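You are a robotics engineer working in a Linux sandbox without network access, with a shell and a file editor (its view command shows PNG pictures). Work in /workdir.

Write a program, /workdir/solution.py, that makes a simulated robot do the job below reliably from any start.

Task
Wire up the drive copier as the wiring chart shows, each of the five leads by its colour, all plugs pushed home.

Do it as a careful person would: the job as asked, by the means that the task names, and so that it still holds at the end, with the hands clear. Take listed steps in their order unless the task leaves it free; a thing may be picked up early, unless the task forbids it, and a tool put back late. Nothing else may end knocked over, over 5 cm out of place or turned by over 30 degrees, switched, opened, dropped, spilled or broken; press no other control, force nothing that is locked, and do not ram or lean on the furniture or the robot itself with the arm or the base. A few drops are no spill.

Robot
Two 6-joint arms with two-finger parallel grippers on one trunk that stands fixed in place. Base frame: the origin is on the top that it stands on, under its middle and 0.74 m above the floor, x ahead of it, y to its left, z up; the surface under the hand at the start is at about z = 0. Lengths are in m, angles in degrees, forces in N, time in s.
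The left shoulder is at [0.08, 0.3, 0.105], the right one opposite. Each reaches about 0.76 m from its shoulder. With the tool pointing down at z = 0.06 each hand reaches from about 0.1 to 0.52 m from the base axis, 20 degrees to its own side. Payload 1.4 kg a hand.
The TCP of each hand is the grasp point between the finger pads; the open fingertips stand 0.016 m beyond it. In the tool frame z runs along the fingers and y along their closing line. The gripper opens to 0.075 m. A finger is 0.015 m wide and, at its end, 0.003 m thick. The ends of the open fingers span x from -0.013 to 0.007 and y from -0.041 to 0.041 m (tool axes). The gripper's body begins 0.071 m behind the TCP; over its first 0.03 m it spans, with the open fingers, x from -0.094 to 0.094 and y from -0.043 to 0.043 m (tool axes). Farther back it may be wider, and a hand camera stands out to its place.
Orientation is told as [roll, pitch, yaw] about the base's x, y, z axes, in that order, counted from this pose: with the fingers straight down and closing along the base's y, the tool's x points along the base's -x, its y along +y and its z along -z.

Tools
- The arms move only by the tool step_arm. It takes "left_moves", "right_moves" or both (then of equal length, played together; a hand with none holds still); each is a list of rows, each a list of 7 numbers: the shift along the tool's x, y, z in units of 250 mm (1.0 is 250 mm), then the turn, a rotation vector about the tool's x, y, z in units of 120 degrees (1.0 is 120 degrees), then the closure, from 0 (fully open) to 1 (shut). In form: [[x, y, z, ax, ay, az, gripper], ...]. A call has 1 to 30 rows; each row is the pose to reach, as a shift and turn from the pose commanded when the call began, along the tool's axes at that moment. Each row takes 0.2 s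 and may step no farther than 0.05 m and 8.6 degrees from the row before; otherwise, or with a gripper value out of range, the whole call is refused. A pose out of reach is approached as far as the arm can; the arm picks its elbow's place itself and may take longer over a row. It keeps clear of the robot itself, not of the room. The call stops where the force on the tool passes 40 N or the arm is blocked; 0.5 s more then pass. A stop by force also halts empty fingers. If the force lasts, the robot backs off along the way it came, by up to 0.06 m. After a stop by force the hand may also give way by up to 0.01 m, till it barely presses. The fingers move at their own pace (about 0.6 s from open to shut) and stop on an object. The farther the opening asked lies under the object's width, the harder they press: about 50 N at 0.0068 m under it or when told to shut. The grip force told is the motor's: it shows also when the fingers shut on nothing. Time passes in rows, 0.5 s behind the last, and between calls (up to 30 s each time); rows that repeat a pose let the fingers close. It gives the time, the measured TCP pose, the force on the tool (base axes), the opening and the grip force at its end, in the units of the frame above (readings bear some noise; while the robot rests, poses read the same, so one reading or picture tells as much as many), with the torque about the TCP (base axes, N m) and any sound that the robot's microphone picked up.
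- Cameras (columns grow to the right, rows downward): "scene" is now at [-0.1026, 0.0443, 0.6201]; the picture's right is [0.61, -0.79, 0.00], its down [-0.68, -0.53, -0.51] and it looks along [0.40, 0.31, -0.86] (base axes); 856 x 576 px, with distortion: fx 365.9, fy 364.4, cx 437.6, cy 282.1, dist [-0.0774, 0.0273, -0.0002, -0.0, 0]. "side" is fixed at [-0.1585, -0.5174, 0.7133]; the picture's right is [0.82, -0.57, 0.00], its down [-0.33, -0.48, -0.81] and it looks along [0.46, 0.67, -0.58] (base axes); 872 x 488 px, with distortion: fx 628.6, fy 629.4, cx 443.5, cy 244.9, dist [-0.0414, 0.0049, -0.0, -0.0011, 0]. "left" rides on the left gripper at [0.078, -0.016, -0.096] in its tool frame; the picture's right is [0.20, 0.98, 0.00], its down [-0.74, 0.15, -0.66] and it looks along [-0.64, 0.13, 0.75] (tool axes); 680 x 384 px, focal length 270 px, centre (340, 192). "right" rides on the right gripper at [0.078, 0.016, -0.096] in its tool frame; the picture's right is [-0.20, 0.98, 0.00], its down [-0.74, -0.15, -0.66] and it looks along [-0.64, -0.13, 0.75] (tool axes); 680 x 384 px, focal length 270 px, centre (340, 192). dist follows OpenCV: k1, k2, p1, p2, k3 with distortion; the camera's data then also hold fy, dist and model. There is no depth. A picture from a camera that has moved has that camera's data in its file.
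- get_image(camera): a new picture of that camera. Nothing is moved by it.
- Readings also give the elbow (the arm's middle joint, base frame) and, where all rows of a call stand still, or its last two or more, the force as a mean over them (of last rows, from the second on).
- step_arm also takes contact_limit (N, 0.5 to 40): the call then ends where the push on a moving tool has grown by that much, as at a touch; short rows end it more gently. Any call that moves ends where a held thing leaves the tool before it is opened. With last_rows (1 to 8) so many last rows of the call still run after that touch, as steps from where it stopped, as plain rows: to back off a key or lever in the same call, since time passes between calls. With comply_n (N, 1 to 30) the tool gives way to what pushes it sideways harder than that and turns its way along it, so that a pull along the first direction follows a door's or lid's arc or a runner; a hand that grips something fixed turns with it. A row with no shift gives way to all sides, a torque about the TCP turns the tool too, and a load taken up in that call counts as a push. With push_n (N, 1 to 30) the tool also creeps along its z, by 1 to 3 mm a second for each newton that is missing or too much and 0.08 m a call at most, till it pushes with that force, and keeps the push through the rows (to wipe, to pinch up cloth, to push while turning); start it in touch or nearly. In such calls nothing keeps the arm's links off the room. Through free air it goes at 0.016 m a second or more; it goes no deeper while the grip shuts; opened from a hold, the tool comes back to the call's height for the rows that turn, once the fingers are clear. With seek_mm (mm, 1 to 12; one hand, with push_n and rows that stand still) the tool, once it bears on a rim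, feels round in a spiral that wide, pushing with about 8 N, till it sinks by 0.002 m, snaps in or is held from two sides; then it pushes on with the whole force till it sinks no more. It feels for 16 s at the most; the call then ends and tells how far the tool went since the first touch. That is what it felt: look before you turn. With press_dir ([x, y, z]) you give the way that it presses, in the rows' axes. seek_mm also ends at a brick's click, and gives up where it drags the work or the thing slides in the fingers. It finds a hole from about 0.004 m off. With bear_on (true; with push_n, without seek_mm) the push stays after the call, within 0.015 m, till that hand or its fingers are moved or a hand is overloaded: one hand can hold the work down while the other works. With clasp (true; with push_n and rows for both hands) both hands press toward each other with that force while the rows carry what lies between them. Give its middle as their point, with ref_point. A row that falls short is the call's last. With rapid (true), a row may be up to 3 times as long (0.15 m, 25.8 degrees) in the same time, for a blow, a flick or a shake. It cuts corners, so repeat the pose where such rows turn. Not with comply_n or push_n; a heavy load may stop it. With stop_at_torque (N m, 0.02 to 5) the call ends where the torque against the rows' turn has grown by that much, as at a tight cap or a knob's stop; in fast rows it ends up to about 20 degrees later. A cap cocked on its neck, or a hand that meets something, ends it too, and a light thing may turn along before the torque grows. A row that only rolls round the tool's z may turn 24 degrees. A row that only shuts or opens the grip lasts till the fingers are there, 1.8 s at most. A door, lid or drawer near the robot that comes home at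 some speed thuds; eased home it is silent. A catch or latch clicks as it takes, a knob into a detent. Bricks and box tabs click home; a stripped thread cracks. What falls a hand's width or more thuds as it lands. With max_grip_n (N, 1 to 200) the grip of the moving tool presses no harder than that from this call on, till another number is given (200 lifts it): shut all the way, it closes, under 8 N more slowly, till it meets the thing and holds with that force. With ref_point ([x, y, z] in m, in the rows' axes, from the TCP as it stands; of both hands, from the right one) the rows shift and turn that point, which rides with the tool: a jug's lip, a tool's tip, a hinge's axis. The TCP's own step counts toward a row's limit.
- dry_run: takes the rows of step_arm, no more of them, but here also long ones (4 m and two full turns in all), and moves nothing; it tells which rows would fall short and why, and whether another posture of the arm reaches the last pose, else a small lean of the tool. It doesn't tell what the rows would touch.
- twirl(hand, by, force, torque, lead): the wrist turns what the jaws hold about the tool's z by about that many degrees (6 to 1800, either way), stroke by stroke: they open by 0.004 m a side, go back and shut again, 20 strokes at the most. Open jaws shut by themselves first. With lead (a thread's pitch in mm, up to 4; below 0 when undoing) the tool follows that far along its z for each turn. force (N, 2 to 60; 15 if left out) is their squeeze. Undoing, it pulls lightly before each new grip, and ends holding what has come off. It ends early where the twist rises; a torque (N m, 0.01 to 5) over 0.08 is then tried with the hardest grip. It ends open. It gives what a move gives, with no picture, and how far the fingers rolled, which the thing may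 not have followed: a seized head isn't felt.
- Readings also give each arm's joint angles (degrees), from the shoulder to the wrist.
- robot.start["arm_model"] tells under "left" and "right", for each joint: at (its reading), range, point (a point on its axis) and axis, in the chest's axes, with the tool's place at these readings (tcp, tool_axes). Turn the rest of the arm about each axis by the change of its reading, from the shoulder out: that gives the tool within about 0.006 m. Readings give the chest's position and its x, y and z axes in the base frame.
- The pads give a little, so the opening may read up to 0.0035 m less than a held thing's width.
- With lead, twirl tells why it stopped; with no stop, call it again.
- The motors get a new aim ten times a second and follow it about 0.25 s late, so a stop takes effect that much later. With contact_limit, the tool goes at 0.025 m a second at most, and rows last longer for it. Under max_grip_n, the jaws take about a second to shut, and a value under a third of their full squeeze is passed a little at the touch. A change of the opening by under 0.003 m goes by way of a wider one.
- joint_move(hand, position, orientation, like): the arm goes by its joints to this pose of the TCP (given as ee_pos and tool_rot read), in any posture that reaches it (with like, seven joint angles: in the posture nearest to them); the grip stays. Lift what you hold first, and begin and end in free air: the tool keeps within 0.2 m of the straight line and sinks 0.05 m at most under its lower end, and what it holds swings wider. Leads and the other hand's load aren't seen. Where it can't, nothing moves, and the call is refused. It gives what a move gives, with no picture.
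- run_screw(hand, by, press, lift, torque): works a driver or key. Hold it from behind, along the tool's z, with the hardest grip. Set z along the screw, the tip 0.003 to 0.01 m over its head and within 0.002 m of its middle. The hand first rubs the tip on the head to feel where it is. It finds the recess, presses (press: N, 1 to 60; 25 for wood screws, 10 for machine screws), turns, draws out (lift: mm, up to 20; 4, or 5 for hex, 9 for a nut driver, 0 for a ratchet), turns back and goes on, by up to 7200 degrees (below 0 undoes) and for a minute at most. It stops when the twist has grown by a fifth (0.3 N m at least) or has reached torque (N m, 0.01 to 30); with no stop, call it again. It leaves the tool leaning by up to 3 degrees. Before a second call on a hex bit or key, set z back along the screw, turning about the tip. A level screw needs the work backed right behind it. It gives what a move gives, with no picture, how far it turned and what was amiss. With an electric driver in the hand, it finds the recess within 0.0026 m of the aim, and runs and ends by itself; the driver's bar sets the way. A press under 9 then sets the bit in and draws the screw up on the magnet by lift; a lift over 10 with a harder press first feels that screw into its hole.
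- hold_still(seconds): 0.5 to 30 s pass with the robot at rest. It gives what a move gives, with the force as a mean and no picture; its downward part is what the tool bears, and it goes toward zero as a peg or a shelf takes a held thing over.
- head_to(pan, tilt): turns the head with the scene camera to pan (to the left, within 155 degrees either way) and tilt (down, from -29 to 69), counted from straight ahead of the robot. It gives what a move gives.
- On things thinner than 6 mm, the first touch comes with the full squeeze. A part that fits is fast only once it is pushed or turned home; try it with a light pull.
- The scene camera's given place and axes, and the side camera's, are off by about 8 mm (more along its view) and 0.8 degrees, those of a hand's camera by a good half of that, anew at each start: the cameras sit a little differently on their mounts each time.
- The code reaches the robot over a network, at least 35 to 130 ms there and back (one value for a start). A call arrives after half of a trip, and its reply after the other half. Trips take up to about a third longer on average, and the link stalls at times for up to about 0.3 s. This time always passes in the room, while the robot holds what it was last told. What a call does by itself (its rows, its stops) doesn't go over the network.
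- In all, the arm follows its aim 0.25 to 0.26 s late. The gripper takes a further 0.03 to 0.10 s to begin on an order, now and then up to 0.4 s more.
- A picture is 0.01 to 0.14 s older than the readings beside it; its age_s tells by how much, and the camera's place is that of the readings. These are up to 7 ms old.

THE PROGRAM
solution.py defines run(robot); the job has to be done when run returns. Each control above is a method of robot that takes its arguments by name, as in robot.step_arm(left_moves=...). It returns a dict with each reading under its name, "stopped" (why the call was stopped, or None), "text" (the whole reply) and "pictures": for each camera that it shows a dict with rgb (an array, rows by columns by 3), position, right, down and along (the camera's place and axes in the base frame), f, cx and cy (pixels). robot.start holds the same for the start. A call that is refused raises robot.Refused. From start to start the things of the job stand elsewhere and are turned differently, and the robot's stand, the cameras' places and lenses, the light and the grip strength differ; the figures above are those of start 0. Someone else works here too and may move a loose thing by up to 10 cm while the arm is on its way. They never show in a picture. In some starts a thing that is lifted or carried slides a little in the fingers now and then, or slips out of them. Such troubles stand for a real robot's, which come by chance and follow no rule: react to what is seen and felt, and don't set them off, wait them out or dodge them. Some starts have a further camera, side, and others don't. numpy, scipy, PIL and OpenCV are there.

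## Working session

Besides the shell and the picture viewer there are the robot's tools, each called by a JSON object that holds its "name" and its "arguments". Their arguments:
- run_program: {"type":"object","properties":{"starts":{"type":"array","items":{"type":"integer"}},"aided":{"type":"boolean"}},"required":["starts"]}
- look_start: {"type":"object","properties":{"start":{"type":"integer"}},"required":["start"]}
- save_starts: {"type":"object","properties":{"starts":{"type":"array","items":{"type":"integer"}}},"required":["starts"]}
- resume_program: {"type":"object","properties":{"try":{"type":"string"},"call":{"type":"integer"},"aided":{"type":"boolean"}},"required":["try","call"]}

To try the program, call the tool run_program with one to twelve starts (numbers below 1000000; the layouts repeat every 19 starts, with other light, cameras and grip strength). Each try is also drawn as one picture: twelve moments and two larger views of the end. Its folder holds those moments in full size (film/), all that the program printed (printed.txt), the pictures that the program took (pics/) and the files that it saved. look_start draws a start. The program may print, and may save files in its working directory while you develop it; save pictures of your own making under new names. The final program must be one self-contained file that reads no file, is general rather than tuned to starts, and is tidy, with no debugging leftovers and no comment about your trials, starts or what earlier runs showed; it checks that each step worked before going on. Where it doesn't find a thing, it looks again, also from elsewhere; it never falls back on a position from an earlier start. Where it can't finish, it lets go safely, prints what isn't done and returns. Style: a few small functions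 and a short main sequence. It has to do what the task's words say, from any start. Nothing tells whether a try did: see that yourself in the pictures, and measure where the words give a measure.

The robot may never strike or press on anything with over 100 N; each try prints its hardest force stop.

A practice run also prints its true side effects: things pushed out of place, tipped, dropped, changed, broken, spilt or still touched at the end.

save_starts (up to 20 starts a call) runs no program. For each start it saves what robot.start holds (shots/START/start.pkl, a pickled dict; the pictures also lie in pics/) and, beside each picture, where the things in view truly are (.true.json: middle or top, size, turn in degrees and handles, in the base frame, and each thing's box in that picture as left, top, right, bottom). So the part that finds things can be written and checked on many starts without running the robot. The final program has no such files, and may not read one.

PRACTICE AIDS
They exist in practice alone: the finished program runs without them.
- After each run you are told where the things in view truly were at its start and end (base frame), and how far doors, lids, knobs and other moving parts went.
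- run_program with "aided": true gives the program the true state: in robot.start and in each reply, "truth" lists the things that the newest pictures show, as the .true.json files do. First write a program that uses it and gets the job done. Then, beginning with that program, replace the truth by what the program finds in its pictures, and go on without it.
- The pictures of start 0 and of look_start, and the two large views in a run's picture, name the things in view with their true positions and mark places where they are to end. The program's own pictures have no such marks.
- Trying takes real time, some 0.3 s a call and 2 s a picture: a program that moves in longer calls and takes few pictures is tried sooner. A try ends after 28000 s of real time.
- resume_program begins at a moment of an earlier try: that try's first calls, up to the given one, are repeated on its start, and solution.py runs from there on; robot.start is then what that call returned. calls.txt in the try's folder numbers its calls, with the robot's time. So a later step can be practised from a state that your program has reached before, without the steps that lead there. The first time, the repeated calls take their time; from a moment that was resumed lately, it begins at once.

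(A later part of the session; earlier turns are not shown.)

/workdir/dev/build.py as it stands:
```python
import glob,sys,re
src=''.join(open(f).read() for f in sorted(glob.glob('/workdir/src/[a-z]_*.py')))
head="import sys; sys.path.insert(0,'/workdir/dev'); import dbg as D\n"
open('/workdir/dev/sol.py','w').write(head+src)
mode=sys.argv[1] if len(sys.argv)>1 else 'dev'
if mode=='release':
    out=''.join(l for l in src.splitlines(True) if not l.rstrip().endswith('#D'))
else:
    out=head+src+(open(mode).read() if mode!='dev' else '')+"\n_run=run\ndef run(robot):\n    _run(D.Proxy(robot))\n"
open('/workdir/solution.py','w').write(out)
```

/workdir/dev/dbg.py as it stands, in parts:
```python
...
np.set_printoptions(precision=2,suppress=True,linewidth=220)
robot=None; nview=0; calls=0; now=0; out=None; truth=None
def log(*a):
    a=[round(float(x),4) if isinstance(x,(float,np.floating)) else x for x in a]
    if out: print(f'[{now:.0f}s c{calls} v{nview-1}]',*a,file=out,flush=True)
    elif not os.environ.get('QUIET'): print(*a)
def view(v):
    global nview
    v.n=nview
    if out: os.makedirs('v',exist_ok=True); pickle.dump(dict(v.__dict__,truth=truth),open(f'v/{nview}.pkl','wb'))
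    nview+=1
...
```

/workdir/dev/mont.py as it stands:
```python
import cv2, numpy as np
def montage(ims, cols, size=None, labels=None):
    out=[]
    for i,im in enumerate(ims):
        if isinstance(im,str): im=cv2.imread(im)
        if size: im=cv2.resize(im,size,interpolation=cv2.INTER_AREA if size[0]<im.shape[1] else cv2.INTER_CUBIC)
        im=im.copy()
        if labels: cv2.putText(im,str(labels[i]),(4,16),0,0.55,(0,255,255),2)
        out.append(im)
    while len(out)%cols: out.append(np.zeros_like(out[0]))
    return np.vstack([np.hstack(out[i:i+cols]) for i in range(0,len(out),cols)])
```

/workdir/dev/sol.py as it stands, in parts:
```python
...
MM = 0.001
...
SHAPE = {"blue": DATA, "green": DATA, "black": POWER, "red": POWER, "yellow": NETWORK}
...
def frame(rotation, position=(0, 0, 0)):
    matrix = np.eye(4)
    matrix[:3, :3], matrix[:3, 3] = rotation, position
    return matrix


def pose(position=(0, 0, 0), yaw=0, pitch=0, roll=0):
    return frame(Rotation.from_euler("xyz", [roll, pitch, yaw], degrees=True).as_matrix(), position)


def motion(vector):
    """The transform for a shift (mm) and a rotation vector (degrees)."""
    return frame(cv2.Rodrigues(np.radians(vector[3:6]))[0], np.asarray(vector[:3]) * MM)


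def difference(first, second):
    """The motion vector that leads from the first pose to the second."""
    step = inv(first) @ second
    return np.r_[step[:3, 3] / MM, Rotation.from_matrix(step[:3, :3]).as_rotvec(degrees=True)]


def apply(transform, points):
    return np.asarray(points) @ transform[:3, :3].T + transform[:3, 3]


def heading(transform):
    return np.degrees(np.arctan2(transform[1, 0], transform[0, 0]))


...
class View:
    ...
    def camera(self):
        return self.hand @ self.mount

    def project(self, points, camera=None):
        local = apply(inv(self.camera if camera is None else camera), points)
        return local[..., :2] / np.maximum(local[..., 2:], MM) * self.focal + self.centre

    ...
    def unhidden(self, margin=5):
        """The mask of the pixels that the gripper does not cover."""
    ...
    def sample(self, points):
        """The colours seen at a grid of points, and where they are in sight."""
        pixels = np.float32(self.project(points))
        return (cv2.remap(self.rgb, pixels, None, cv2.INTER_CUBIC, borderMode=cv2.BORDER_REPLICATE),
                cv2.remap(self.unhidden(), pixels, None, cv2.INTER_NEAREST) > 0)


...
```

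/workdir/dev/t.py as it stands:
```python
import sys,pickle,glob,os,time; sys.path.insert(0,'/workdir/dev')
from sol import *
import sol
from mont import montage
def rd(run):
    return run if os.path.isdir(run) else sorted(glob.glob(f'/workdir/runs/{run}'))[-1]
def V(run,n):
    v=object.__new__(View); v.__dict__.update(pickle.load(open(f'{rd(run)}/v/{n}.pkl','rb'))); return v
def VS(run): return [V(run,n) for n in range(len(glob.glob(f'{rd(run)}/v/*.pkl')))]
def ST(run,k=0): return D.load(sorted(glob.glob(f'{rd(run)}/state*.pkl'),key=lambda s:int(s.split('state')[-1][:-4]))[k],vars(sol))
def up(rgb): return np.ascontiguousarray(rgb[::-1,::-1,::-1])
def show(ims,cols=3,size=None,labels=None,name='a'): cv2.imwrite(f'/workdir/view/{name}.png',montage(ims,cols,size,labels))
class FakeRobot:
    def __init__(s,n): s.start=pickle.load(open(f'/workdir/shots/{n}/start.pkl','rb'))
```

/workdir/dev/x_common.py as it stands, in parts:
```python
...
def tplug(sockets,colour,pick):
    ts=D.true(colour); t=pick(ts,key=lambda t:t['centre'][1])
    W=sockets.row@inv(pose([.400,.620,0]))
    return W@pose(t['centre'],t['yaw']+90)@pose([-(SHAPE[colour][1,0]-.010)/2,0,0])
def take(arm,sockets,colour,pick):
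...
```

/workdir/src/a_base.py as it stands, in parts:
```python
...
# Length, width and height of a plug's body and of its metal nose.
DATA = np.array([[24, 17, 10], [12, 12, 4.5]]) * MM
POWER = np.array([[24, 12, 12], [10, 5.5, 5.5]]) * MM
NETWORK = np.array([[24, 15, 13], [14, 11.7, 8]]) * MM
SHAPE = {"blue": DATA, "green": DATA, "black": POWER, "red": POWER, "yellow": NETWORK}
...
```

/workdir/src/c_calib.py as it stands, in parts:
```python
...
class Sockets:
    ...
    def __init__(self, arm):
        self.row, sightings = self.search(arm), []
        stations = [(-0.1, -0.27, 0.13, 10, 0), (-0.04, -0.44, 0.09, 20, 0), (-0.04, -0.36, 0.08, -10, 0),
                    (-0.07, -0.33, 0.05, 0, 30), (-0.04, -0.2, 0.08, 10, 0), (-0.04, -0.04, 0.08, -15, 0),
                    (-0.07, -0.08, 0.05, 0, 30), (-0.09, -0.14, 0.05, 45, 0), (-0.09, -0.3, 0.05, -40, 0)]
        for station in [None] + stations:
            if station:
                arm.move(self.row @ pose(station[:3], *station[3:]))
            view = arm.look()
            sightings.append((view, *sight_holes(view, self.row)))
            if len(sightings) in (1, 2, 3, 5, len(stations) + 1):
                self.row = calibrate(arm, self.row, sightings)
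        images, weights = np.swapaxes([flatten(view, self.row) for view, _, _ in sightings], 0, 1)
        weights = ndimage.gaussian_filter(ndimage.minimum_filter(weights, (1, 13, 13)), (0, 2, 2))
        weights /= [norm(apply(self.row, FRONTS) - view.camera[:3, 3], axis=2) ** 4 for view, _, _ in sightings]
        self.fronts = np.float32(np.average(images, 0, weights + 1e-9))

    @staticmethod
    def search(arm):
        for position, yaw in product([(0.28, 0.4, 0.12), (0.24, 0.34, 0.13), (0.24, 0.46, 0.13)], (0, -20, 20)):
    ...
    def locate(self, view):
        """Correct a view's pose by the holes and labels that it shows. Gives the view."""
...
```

View /workdir/runs/012_start3/film.png

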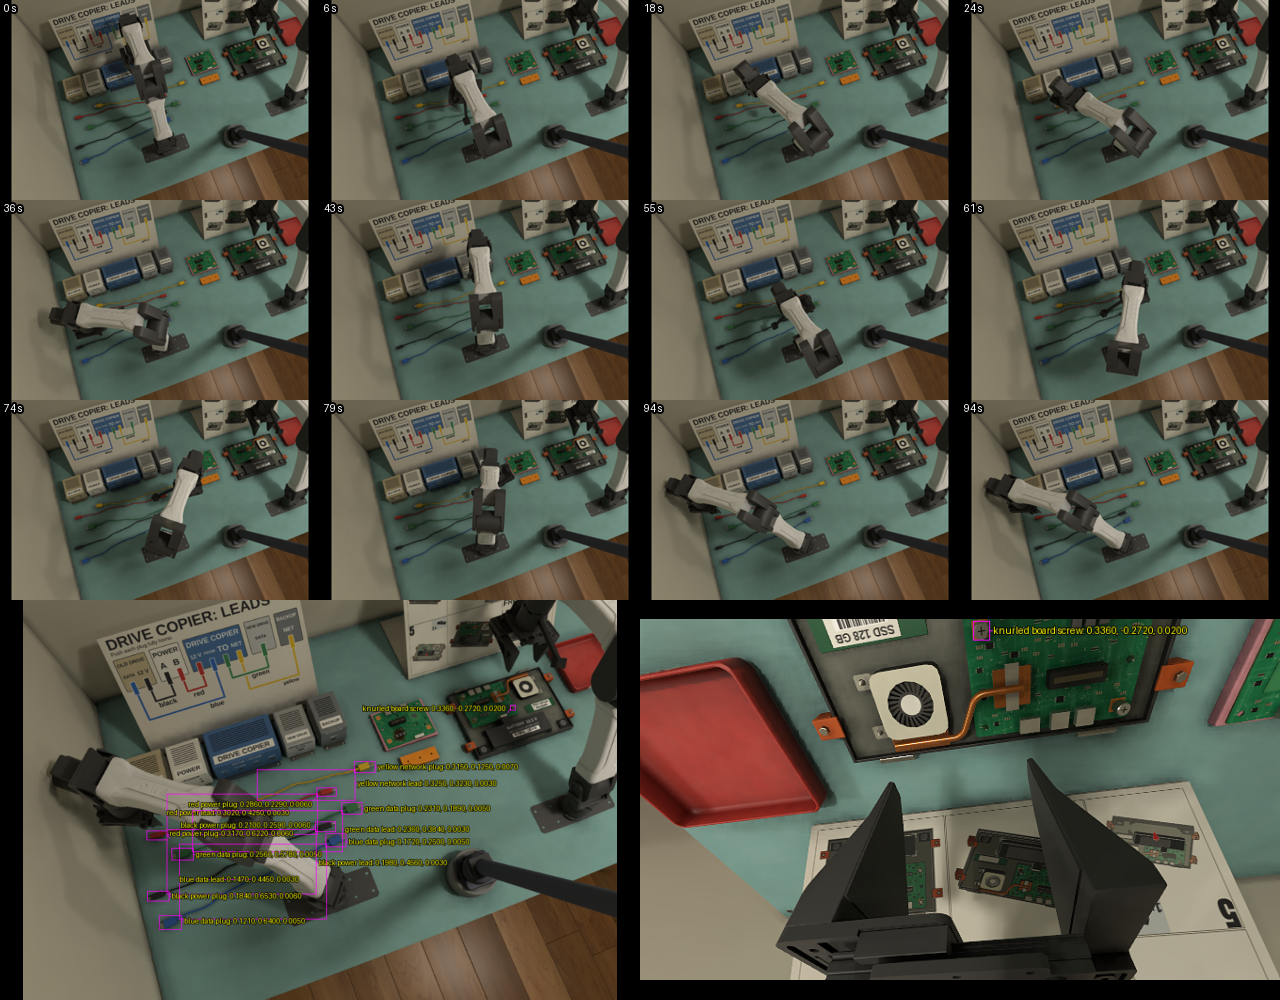

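```bash
cd /workdir/dev && cat > e2.py <<'E'
from t import *
ims=[];lab=[]
for st,n in [(12,40),(12,41),(12,33),(12,34),(12,35),(18,33),(18,34),(18,35),(2,33),(2,34),(3,26),(3,27),(7,26),(7,27),(2,27),(3,34),(18,27),(18,55),(7,41),(7,42)]:
    v=V(f'012_start{st}',n); im=up(v.rgb)
    c=np.int32([679,383]-v.project([[0,0,0.004]],v.mount)[0]); h=48
    ims.append(cv2.resize(im[c[1]-h*3//4:c[1]+h*3//4,c[0]-h:c[0]+h],(300,225),interpolation=cv2.INTER_CUBIC)); lab.append(f'{st} {n}')
ims=[np.uint8((i/255.)**.7*255) for i in ims]
show(ims,5,None,lab)
E
python3 e2.py; grep -A1 "GRIP red" ../runs/012_start12/log.txt | cut -c1-200
```

```text
[78s c94 v40] GRIP red 5.0 [0.08 0.55 0.07 0.02 0.01 0.01] 0.0108 (261,623,6|4,90,h12) (288,229,6|-176,91,h13)
[79s c96 v41] (261,622,6|4,90,h12) (285,229,25|-176,91,h13)
```

View /workdir/view/a.png

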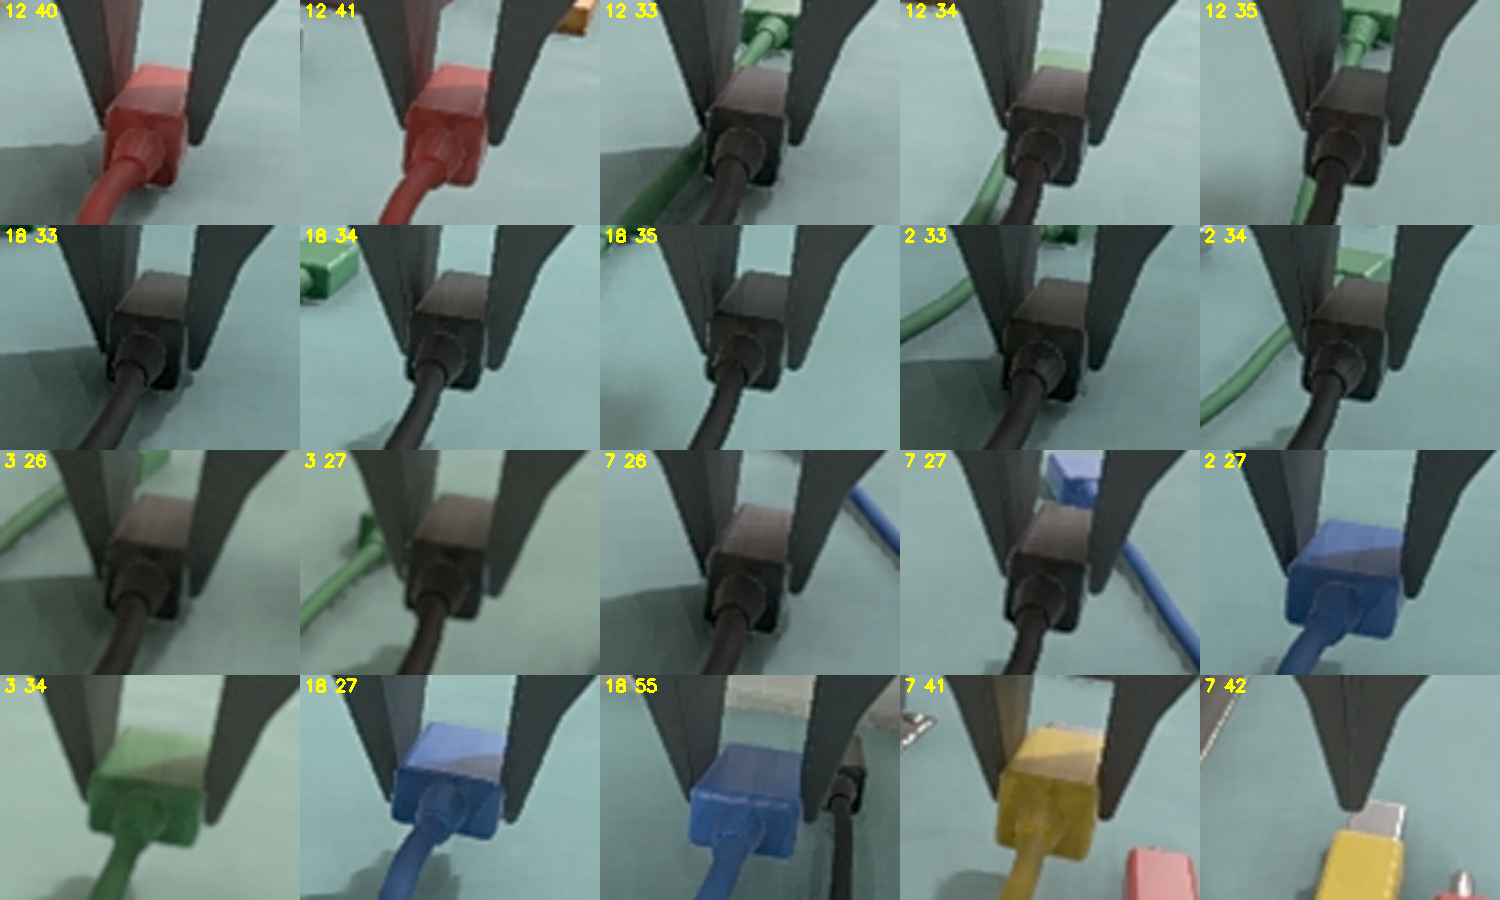

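```bash
cd /workdir/dev && cat >> t.py <<'E'
def TP(v,row):
    W=row@inv(pose([.400,.620,0])); out=[]
    for t in v.truth or []:
        if 'plug' in t['name']:
            c=t['name'].split()[0]; out.append((c,W@pose(t['centre'],t['yaw']+90,90-t['tilt'])@pose([-(SHAPE[c][1,0]-.010)/2,0,0])))
    return out
BGR=dict(blue=(255,0,0),green=(0,160,0),red=(0,0,255),yellow=(0,200,220),black=(0,0,0),mat=(220,220,0),nose=(200,0,200))
E
cat > e4.py <<'E'
from t import *
ims=[]
for st in (1,2,3,7,12,18):
    run=f'012_start{st}'; vs=VS(run); row=ST(run)['sockets'].row
    im=np.full((500,500,3),255,np.uint8); mats=[]
    for v in vs[14:22]+vs[22::7]+vs[23::7]:
        L=np.log(cv2.GaussianBlur(np.float32(v.rgb),(0,0),.7)+8); ab=np.dstack([L[...,0]-L[...,1],L[...,2]-L[...,1]])
        g=np.dstack(np.broadcast_arrays(np.arange(-.3,-.02,.005),np.arange(-.55,.06,.005)[:,None],0)); px=v.project(apply(row,g)).reshape(-1,2)
        ok=(px>0).all(1)&(px<[679,383]).all(1); px=np.int32(px[ok]); px=px[v.unhidden()[px[:,1],px[:,0]]>0]
        m=ab[px[:,1],px[:,0]]; m0=np.median(m,0); mats.append(np.r_[m0,np.median(v.rgb[px[:,1],px[:,0],1])])
        def plot(x,c):
            for a in (x-m0)*120+[150,330]: cv2.circle(im,(int(a[0]),int(a[1])),1,BGR[c],-1)
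        plot(m[::4],'mat')
        for c,P in TP(v,row):
            px=v.project(apply(P,(np.random.rand(8,3)-.5)*SHAPE[c][0]*.6))
            ok=(px>0).all(1)&(px<[679,383]).all(1); px=np.int32(px[ok].round()); px=px[v.unhidden()[px[:,1],px[:,0]]>0]
            plot(ab[px[:,1],px[:,0]],c)
    for k in range(-3,4): cv2.line(im,(150+k*120,0),(150+k*120,500),(200,200,200)); cv2.line(im,(0,330+k*120),(500,330+k*120),(200,200,200))
    ims.append(im); print(st,np.mean(mats,0),np.std(mats,0))
show(ims,3)
E
python3 e4.py
```

```text
1 [ -0.27  -0.04 132.08] [ 0.    0.01 18.52]
2 [ -0.29  -0.02 114.47] [ 0.    0.01 15.79]
3 [ -0.21  -0.11 132.04] [ 0.    0.01 20.57]
7 [ -0.23  -0.02 128.57] [ 0.    0.01 17.88]
12 [ -0.21  -0.03 139.64] [ 0.01  0.01 20.32]
18 [ -0.29  -0.03 133.89] [ 0.    0.01 20.5 ]
```

View /workdir/view/a.png

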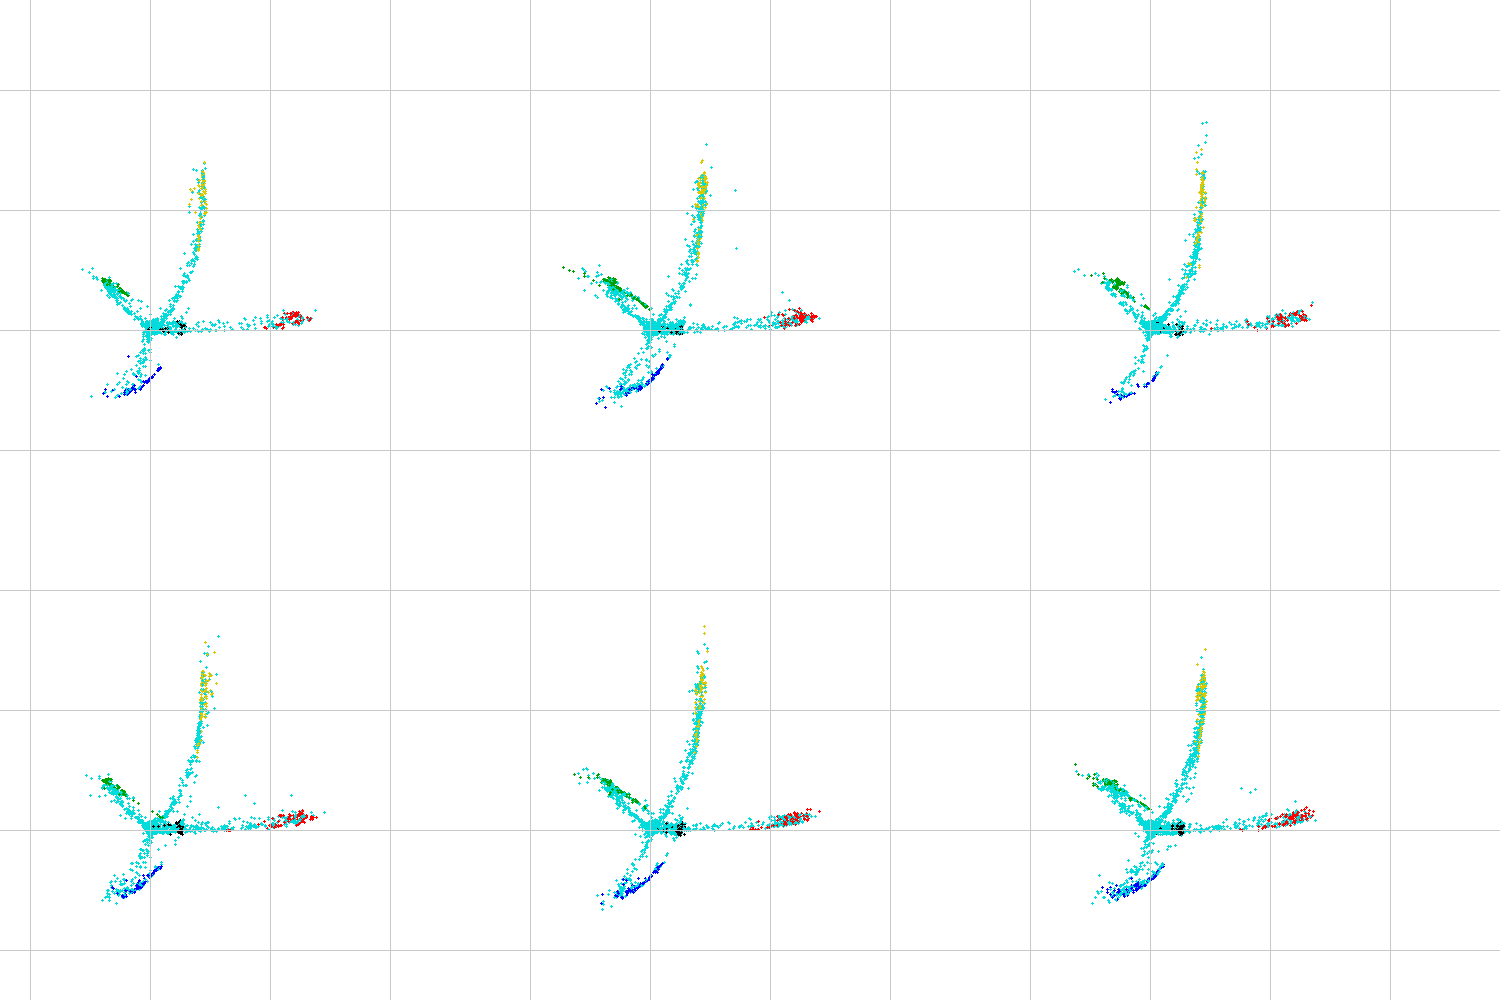

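```bash
cd /workdir && cat > src/d_plugs.py <<'E'
# ---------------------------------------------------------------- seeing the plugs

# Each colour's palest and deepest tint (log red/green, log blue/green, less the mat's), and its spread.
TINTS = {"red": ((0.85, -0.03), (1.6, -0.15), 0.35), "yellow": ((0.38, -0.6), (0.5, -1.9), 0.28),
         "green": ((-0.1, -0.22), (-0.75, -0.55), 0.13), "blue": ((0.1, 0.3), (-0.45, 0.65), 0.18),
         "black": ((0.22, 0), (0.3, 0), 0.11)}
TABLE = np.dstack(np.broadcast_arrays(np.arange(-0.38, -0.012, 0.002), np.arange(-0.66, 0.07, 0.002)[:, None], 0))
# The edges of a cube: the two faces that meet in each, and points along it.
EDGE_FACES = np.array([np.insert(signs, axis, 0) for axis in range(3) for signs in product((-1, 1), repeat=2)])
EDGE_POINTS = (EDGE_FACES[:, None] + (EDGE_FACES == 0)[:, None] * np.linspace(-0.72, 0.72, 7)[:, None]) / 2
CORE_POINTS = np.array(list(product((-0.35, 0, 0.35), (-0.3, 0.3), (-0.3, 0.3))))
TAIL_POINTS = np.outer(np.arange(-18, -34, -3), [MM, 0, 0])


def tints(rgb):
    shade = np.log(rgb + np.float32(8))
    return shade[..., ::2] - shade[..., 1:2]


def colour_map(view, colour, mat):
    """How much each pixel looks like a lead of this colour, from 0 to 1."""
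    rgb = cv2.GaussianBlur(np.float32(view.rgb), (0, 0), 0.7)
    pale, deep, spread = map(np.float32, TINTS[colour])
    offset, line = tints(rgb) - mat - pale, deep - pale
    likeness = 1.5 - norm(offset - (offset @ line / (line @ line)).clip(0, 1)[..., None] * line, axis=2) / spread
    if colour == "black":
        shade = np.log(rgb.max(2) + 8)
        likeness = np.minimum(likeness, cv2.morphologyEx(shade, cv2.MORPH_BLACKHAT, np.ones((61, 61))) / 0.35)
    return np.float32(likeness.clip(0, 1))


def motions(vectors):
    frames = np.tile(np.eye(4), (len(vectors), 1, 1))
    frames[:, :3, :3], frames[:, :3, 3] = Rotation.from_rotvec(vectors[:, 3:], degrees=True).as_matrix(), vectors[:, :3] * MM
    return frames


def best_pose(rate, start, spread, pull=0.0, rounds=14):
    """The pose that is rated best, searched within about spread (mm, degrees) of start and pulled toward it."""
    chance = np.random.default_rng(0)
    free = np.flatnonzero(spread)
    axes = np.diag(spread)[free]
    mean, covariance = np.zeros(len(free)), np.eye(len(free))
    for count in [900] + [250] * rounds:
        trials = chance.multivariate_normal(mean, covariance, count)
        best = trials[np.argsort(pull * (trials ** 2).sum(1) - rate(start @ motions(trials @ axes)))[:25]]
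        mean, covariance = best.mean(0), 0.25 * covariance + 0.85 * np.cov(best.T)
    return start @ motion(best[:5].mean(0) @ axes)


class Match:
    """Rates poses of a plug by how well its body fits a view. A held plug's poses are in the hand's frame."""

    def __init__(self, view, colour, mat, held=False):
        self.view, self.size = view, SHAPE[colour][0] - 0.4 * MM
        self.camera = view.mount if held else view.camera
        self.rgb = cv2.GaussianBlur(np.float32(view.rgb), (0, 0), 0.6)
        self.likeness = colour_map(view, colour, mat) * (1 if held else view.unhidden())
        self.in_sight = ~(held & (EDGE_FACES[:, 1] < 0) & (EDGE_FACES[:, 0] >= 0))

    def pixels(self, poses, points):
        placed = points.reshape(-1, 3) @ poses[:, :3, :3].swapaxes(1, 2) + poses[:, None, :3, 3]
        return np.float32(self.view.project(placed, self.camera)).reshape(-1, *points.shape[:-1], 2)

    @staticmethod
    def read(image, pixels):
        values = cv2.remap(image, pixels.reshape(len(pixels), -1, 2), None, cv2.INTER_LINEAR)
        return values.reshape(pixels.shape[:-1] + image.shape[2:])

    def terms(self, poses):
        """From 0 to 1: how sharp the edges are, and the lead's colour inside the body, around it and behind it."""
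        edges, core = self.pixels(poses, EDGE_POINTS * self.size), self.pixels(poses, CORE_POINTS * self.size)
        normals = (edges[:, :, -1] - edges[:, :, 0])[..., ::-1] * np.float32([1, -1])
        lengths = norm(normals, axis=2) + 1e-6
        outward = np.sign((normals * (edges[:, :, 3] - core.mean(1, keepdims=True))).sum(2))
        normals = (normals * (outward / lengths)[..., None])[:, :, None]
        eye = np.einsum("nij,ni->nj", poses[:, :3, :3], self.camera[:3, 3] - poses[:, :3, 3])
        faces_seen = (EDGE_FACES * eye[:, None] > self.size / 2).sum(2) * self.in_sight
        step = norm(self.read(self.rgb, edges + 0.8 * normals) - self.read(self.rgb, edges - 0.8 * normals), axis=3)
        return (np.average((step / (step + 15)).mean(2), 1, lengths * np.choose(faces_seen, [1e-6, 1, 0.5])),
                self.read(self.likeness, core).mean(1),
                np.average(self.read(self.likeness, edges + 2.5 * normals).mean(2), 1, lengths * (faces_seen == 1) + 1e-6),
                self.read(self.likeness, self.pixels(poses, TAIL_POINTS)).mean(1))

    def rough(self, poses):
        return np.dot([1, 1, -1, 0.5], self.terms(poses))

    def fine(self, poses):
        return np.dot([1, 0.3, -0.3, 0], self.terms(poses))


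def spot_plugs(view, colour, sockets):
    """The plugs of this colour that a view shows lying on the table, as (score, pose), the clearest first."""
    match = Match(view, colour, sockets.mat)
    places = apply(sockets.row, TABLE + [0, 0, SHAPE[colour][0, 2] / 2])
    bulk = ndimage.gaussian_filter(match.read(match.likeness, np.float32(view.project(places))), 2.5)
    bulk *= norm(places - view.camera[:3, 3], axis=2) < 2.3 * view.camera[2, 3]
    peaks = np.nonzero((bulk == ndimage.maximum_filter(bulk, 15)) & (bulk > 0.45))
    found = []
    for place in places[peaks][np.argsort(-bulk[peaks])[:4]]:
        plugs = np.array([best_pose(match.rough, pose(place, yaw), [4, 4, 0, 0, 0, 30], rounds=4) for yaw in (0, 90, 180, 270)])
        plug = best_pose(match.fine, plugs[match.rough(plugs).argmax()], [1.5, 1, 0, 0, 0, 4], rounds=5)
        found.append((match.rough(plug[None])[0], plug))
        D.terms.append(np.ravel(match.terms(plug[None])))  #D
    return found


E
python3 - <<'E'
s=open('src/c_calib.py').read()
s=s.replace("""weights + 1e-9))
""","""weights + 1e-9))
        colours, seen = sightings[0][0].sample(apply(self.row, TABLE))
        self.mat = np.median(tints(colours[seen]), 0)
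""")
open('src/c_calib.py','w').write(s)
E
sed -i 's/^robot=None; nview/terms=[]; robot=None; nview/' dev/dbg.py
python3 dev/build.py; cd dev; cat >> t.py <<'E'
def SK(run):
    s=ST(run)['sockets']
    if not hasattr(s,'mat'):
        c,seen=V(run,4).sample(apply(s.row,TABLE)); s.mat=np.median(tints(c[seen]),0)
    return s
def draw(v,P,colour,cam=None,h=45,size=(300,225),others=()):
    c=np.int32(v.project(P[None,:3,3],cam)[0].round()); k=size[0]/(2*h)
    M=np.array([[-k,0,size[0]/2+k*c[0]],[0,-k,size[1]/2+k*c[1]]])
    im=cv2.warpAffine(v.rgb[...,::-1].copy(),M,size,flags=cv2.INTER_CUBIC); im=np.uint8((im/255.)**.7*255)
    for Q,col in [(P,(255,0,255))]+[(o,(0,255,255)) for o in others]:
        eye=apply(inv(Q),(v.camera if cam is None else cam)[:3,3]); sz=SHAPE[colour][0]-.0004
        for f,pts in zip(EDGE_FACES,EDGE_POINTS):
            if (f*eye>sz/2).any():
                for p in v.project(apply(Q,pts*sz),cam)@M[:,:2].T+M[:,2]: cv2.circle(im,tuple(np.int32((p*8).round())),6,col,-1,cv2.LINE_AA,3)
        p=v.project(apply(Q,[[sz[0]/2+SHAPE[colour][1,0],0,0]]),cam)@M[:,:2].T+M[:,2]; cv2.circle(im,tuple(np.int32(p[0].round())),3,col,1)
    return im
E
cat > e5.py <<'E'
from t import *
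ims=[];lab=[];R=[]
for st in (1,2,3,7,12,18):
    run=f'012_start{st}'; vs=VS(run); sk=SK(run); t0=time.time()
    for v in vs[14:22]:
        v=sk.locate(v); T=TP(v,sk.row)
        for c in SHAPE:
            D.terms.clear()
            for (s,P),tm in zip(spot_plugs(v,c,sk),D.terms):
                ds=[difference(Q,P) for cc,Q in T if cc==c]
                d=min(ds,key=lambda d:norm(d[:3])) if ds else np.ones(6)*99
                good=norm(d[:2])<4 and abs(d[5])<12
                R.append((st,v.n,c,s,d,good,tm,P))
    print(st,time.time()-t0)
pickle.dump(R,open('R.pkl','wb'))
for c in SHAPE:
    g=[r for r in R if r[2]==c and r[5]]; b=[r for r in R if r[2]==c and not r[5]]
    print(c,len(g),np.percentile([r[3] for r in g],[0,5,25,50,100]),'bad',len(b),np.sort([r[3] for r in b])[::-1][:10]); print('   ',np.mean([r[4] for r in g],0),np.std([r[4] for r in g],0),np.mean([r[6] for r in g],0))
for r in sorted([r for r in R if not r[5]],key=lambda r:-r[3])[:18]+sorted([r for r in R if r[5]],key=lambda r:r[3])[:6]:
    ims.append(draw(sk.locate(V(f'012_start{r[0]}',r[1])) if 0 else V(f'012_start{r[0]}',r[1]),r[7],r[2],size=(240,180))); lab.append('%s %.2f %s'%(r[2][:3],r[3],r[5]))
show(ims,6,None,lab)
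E
QUIET=1 python3 e5.py
```

```text
1 6.424109935760498
2 6.910204887390137
3 6.159243106842041
7 7.153964281082153
12 7.339298725128174
18 6.809656620025635
blue 9 [1.54 1.56 1.65 1.7  1.91] bad 26 [1.94 1.91 1.9  1.89 1.87 1.87 1.86 1.86 1.84 1.82]
    [ 2.25 -0.15  0.    0.    0.    0.19] [0.73 0.7  0.   0.   0.   1.8 ] [0.58 0.96 0.21 0.84]
green 33 [1.3  1.45 1.75 1.92 2.05] bad 38 [1.85 1.81 1.79 1.76 1.76 1.68 1.64 1.6  1.57 1.56]
    [ 2.1  -0.04  0.    0.    0.   -0.25] [1.25 0.91 0.   0.   0.   2.13] [0.59 0.97 0.16 0.88]
black 28 [1.42 1.6  1.7  1.8  2.03] bad 76 [1.57 1.53 1.5  1.5  1.49 1.49 1.47 1.46 1.46 1.45]
    [ 1.49  0.09  0.    0.    0.   -0.24] [1.13 1.07 0.   0.   0.   1.41] [0.59 0.96 0.14 0.77]
red 41 [1.55 1.77 1.95 2.01 2.15] bad 29 [1.99 1.68 1.67 1.55 1.48 1.44 1.43 1.42 1.36 1.34]
    [ 0.08  0.12 -0.    0.   -0.1  -0.57] [0.96 1.05 0.01 0.01 0.3  2.09] [0.63 1.   0.12 0.95]
yellow 50 [1.07 1.91 2.06 2.1  2.2 ] bad 36 [1.71 1.61 1.26 1.24 1.23 1.22 1.2  1.19 1.18 1.18]
    [-0.19 -0.01 -0.5   0.    0.   -0.46] [0.75 0.6  0.   0.   0.   1.95] [0.7  0.99 0.08 0.92]
```

View /workdir/view/a.png

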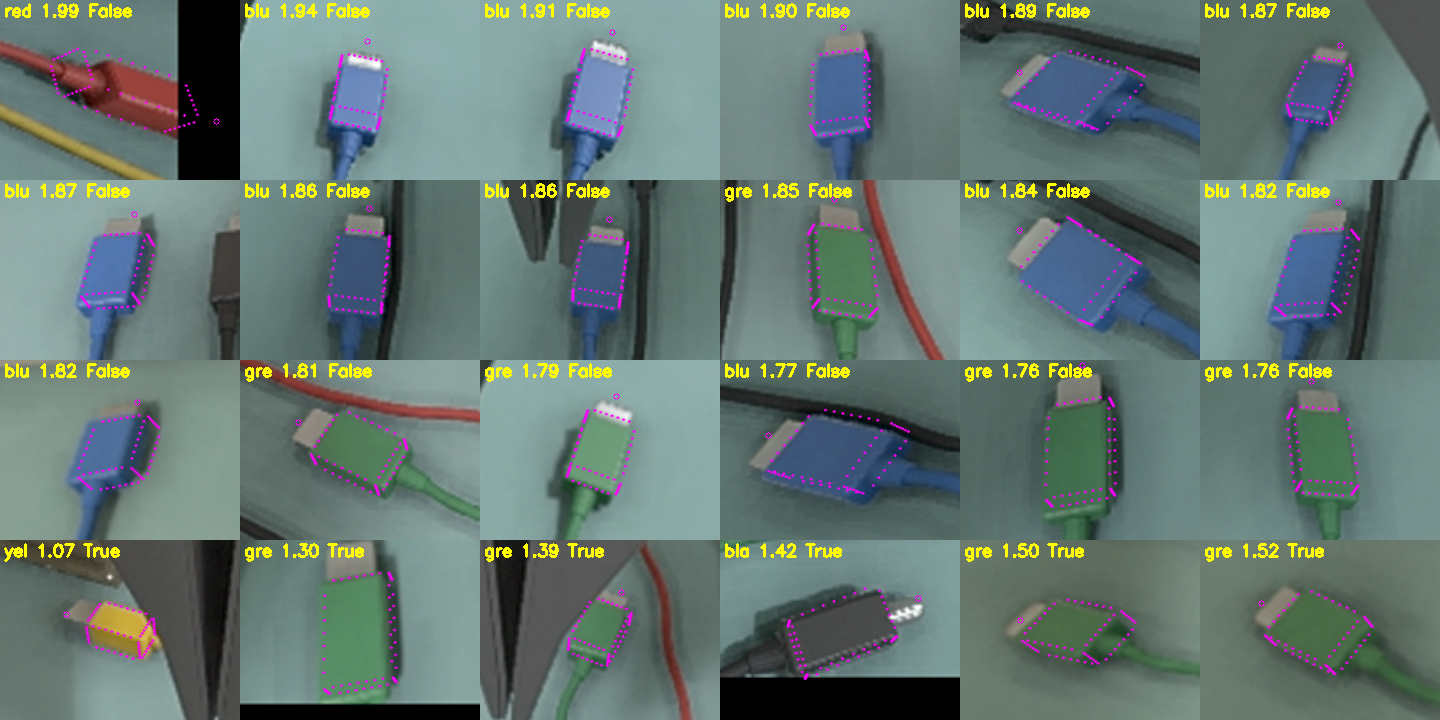

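```bash
cd /workdir/dev; cat > e6.py <<'E'
from t import *
data={c:[] for c in SHAPE}; sizes={}
for st in (1,2,3,7,12,18):
    run=f'012_start{st}'; vs=VS(run); sk=SK(run)
    for v in vs[14:22]+vs[22::7]+vs[23::7]:
        v=sk.locate(v)
        for t in v.truth:
            if 'plug' in t['name']: sizes[t['name']]=t.get('size')
        for c,P in TP(v,sk.row):
            P=pose([*P[:2,3],SHAPE[c][0,2]/2],heading(P))@pose([(SHAPE[c][1,0]-.010)/2,0,0])
            px=v.project(apply(P,CORE_POINTS*[.07,.04,.03]))
            if (px>3).all() and (px<[675,380]).all() and v.unhidden()[np.int32(px[:,1]),np.int32(px[:,0])].all() and norm(P[:3,3]-v.camera[:3,3])<.3: data[c].append((v,P,sk))
print(sizes)
ims=[]
for c in SHAPE:
    ms=[(Match(v,c,sk.mat),P) for v,P,sk in data[c][::max(1,len(data[c])//14)]]
    size=SHAPE[c][0]-.0004
    def ev(size):
        s=[];d=[]
        for m,P in ms:
            m.size=size; Q=best_pose(m.fine,pose([0,0,(size[2]+.0004)/2-P[2,3]])@P,[1.5,.8,0,0,0,.7],rounds=3); s.append(m.fine(Q[None])[0]); d.append(difference(P,Q)[0])
        return np.mean(s),np.mean(d)
    for ax,ds in ((0,[-2,0,2,4,6,8]),(1,[-1,-.5,0,.5,1]),(2,[-2,-1,-.5,0,.5,1]),(0,[-1,-.5,0,.5,1])):
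        r=[ev(size+np.eye(3)[ax]*d*MM) for d in ds]; k=np.argmax([a[0] for a in r]); size=size+np.eye(3)[ax]*ds[k]*MM
    print(c,len(ms),size*1e3+.4,r[k])
    for z in (SHAPE[c][0,2]/2,SHAPE[c][1,2]/2):
        acc=[]
        for m,P in ms:
            m.size=size; Q=best_pose(m.fine,P,[1.5,.8,0,0,0,.7],rounds=3)
            g=np.dstack(np.broadcast_arrays(np.arange(-.032,.032,.0001),np.arange(-.011,.011,.0001)[:,None],z))
            acc.append(m.view.sample(apply(Q,g))[0])
        im=np.uint8(np.mean(acc,0))[...,::-1].copy()
        for x in range(0,640,20): cv2.line(im,(x,0),(x,20 if (x-320)%100==0 else 8),(255,255,255))
        ims.append(im)
show(ims,2)
E
QUIET=1 python3 e6.py
```

```text
{'yellow network plug': [0.015, 0.013, 0.048], 'red power plug': [0.012, 0.012, 0.046], 'green data plug': [0.017, 0.01, 0.046], 'black power plug': [0.012, 0.012, 0.046], 'blue data plug': [0.017, 0.01, 0.046]}
blue 19 [27.5 17.  11. ] (np.float64(0.8789966137154065), np.float64(0.5733216993450165))
green 20 [26.5 17.  10. ] (np.float64(0.8737518789248337), np.float64(0.6671929514960755))
black 16 [27.  11.5 12.5] (np.float64(0.8950638108315907), np.float64(0.08731240568325695))
red 20 [27.  11.5 11.5] (np.float64(0.9569325325093209), np.float64(-0.4662743905227128))
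yellow 15 [26.  14.5 12. ] (np.float64(0.9873438882536033), np.float64(-1.9855146143006404))
```

View /workdir/view/a.png

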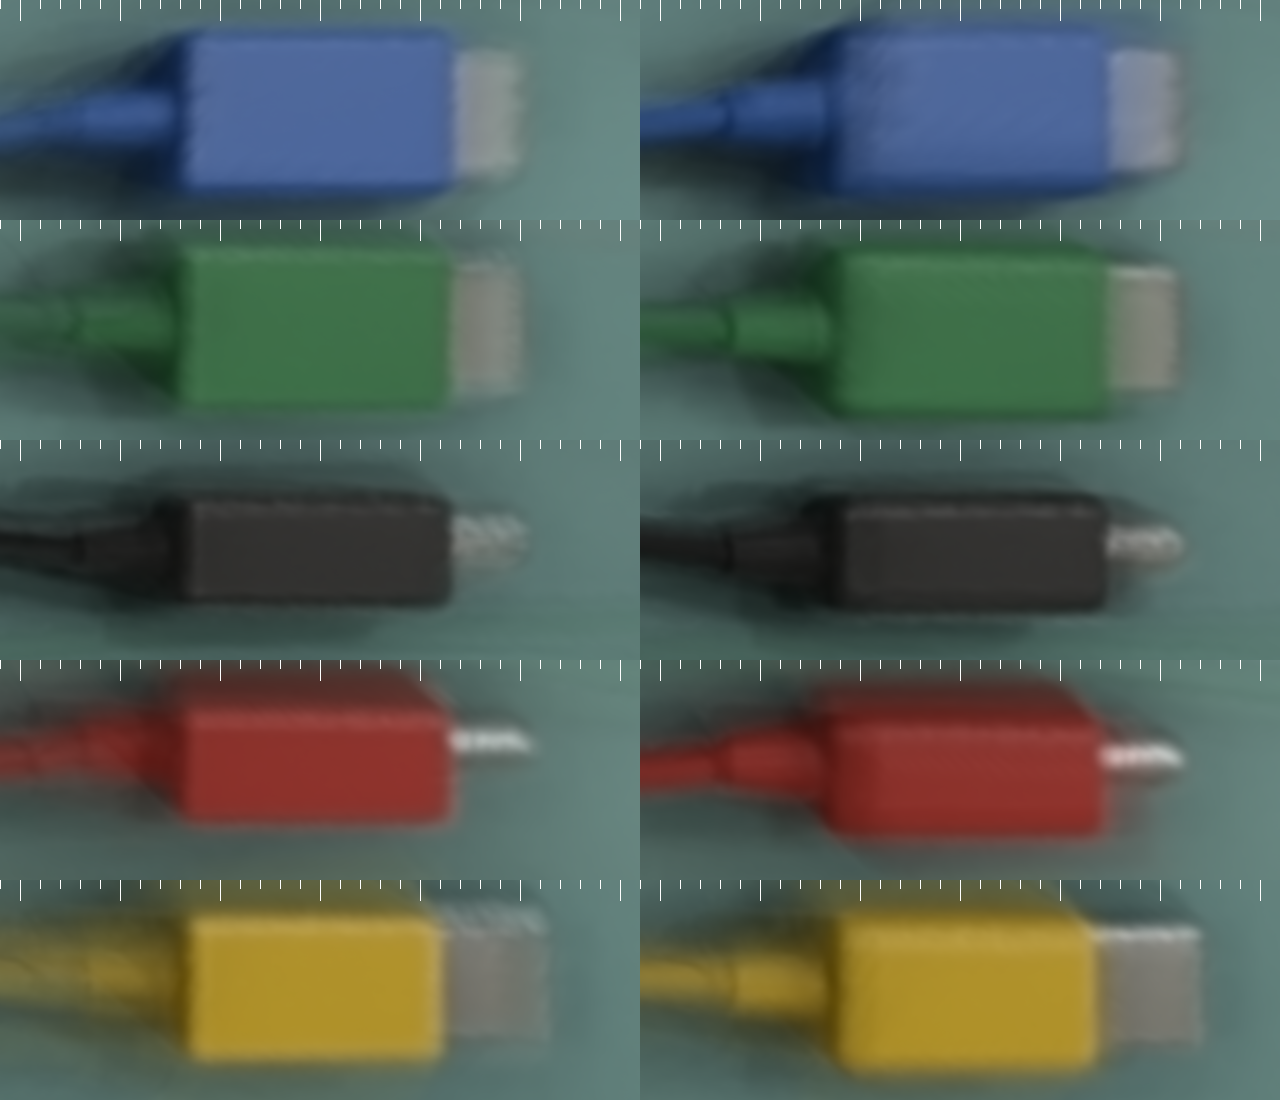

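```bash
cd /workdir; python3 - <<'E'
s=open('src/a_base.py').read()
s=s.replace("[[24, 17, 10], [12, 12, 4.5]]","[[27.5, 17, 10], [9, 12, 4.5]]").replace("[[24, 12, 12], [10, 5.5, 5.5]]","[[27.5, 12, 12], [9, 5.5, 5.5]]").replace("[[24, 15, 13], [14, 11.7, 8]]","[[26.5, 15, 13], [12, 11.7, 8]]")
open('src/a_base.py','w').write(s)
s=open('src/d_plugs.py').read()
s=s.replace("- 0.4 * MM","- 0.6 * MM").replace("np.arange(-18, -34, -3)","np.arange(-20, -36, -3)")
s=s.replace("        found.append((match.rough(plug[None])[0], plug))\n","""        if match.read(view.unhidden(1), match.pixels(plug[None], EDGE_POINTS * match.size * 1.2)).mean() < 0.97: continue
        found.append((match.rough(plug[None])[0], plug))\n""")
open('src/d_plugs.py','w').write(s)
for f in ('dev/t.py','dev/x_common.py'):
    s=open(f).read().replace("-(SHAPE[c][1,0]-.010)/2","-(SHAPE[c][1,0]-.009)*.6").replace("-(SHAPE[colour][1,0]-.010)/2","-(SHAPE[colour][1,0]-.009)*.6"); open(f,'w').write(s)
E
python3 dev/build.py; cd dev; QUIET=1 python3 e5.py
```

```text
1 6.115727663040161
2 7.063188314437866
3 6.282937288284302
7 6.8762593269348145
12 7.08307409286499
18 6.934170484542847
blue 18 [1.79 1.85 1.94 1.98 2.04] bad 1 [0.94]
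    [ 1.32 -0.31  0.    0.    0.    0.26] [1.12 0.85 0.   0.   0.   0.87] [0.61 1.   0.14 0.98]
green 38 [1.47 1.63 1.92 1.99 2.14] bad 19 [1.56 1.55 1.54 1.52 1.51 1.33 1.32 1.27 1.25 1.24]
    [ 0.48 -0.15  0.    0.    0.    0.07] [0.95 0.92 0.   0.   0.   1.25] [0.6  0.98 0.12 0.95]
black 26 [1.56 1.58 1.74 1.88 2.11] bad 53 [1.87 1.53 1.5  1.49 1.47 1.47 1.47 1.43 1.42 1.41]
    [0.59 0.07 0.   0.   0.   0.53] [1.09 1.04 0.   0.   0.   1.6 ] [0.62 0.95 0.1  0.76]
red 39 [1.8  1.84 2.   2.04 2.2 ] bad 12 [1.42 1.36 1.36 1.35 1.35 1.29 1.29 1.29 1.26 1.26]
    [-0.5   0.12 -0.   -0.   -0.08 -0.74] [0.8  0.96 0.01 0.   0.27 1.66] [0.66 1.   0.07 0.9 ]
yellow 49 [1.78 1.84 2.01 2.1  2.22] bad 23 [1.24 1.23 1.2  1.19 1.18 1.18 1.17 1.16 1.15 1.14]
    [-0.45 -0.04 -0.5   0.    0.   -0.16] [0.58 0.58 0.   0.   0.   2.91] [0.71 1.   0.07 0.85]
```

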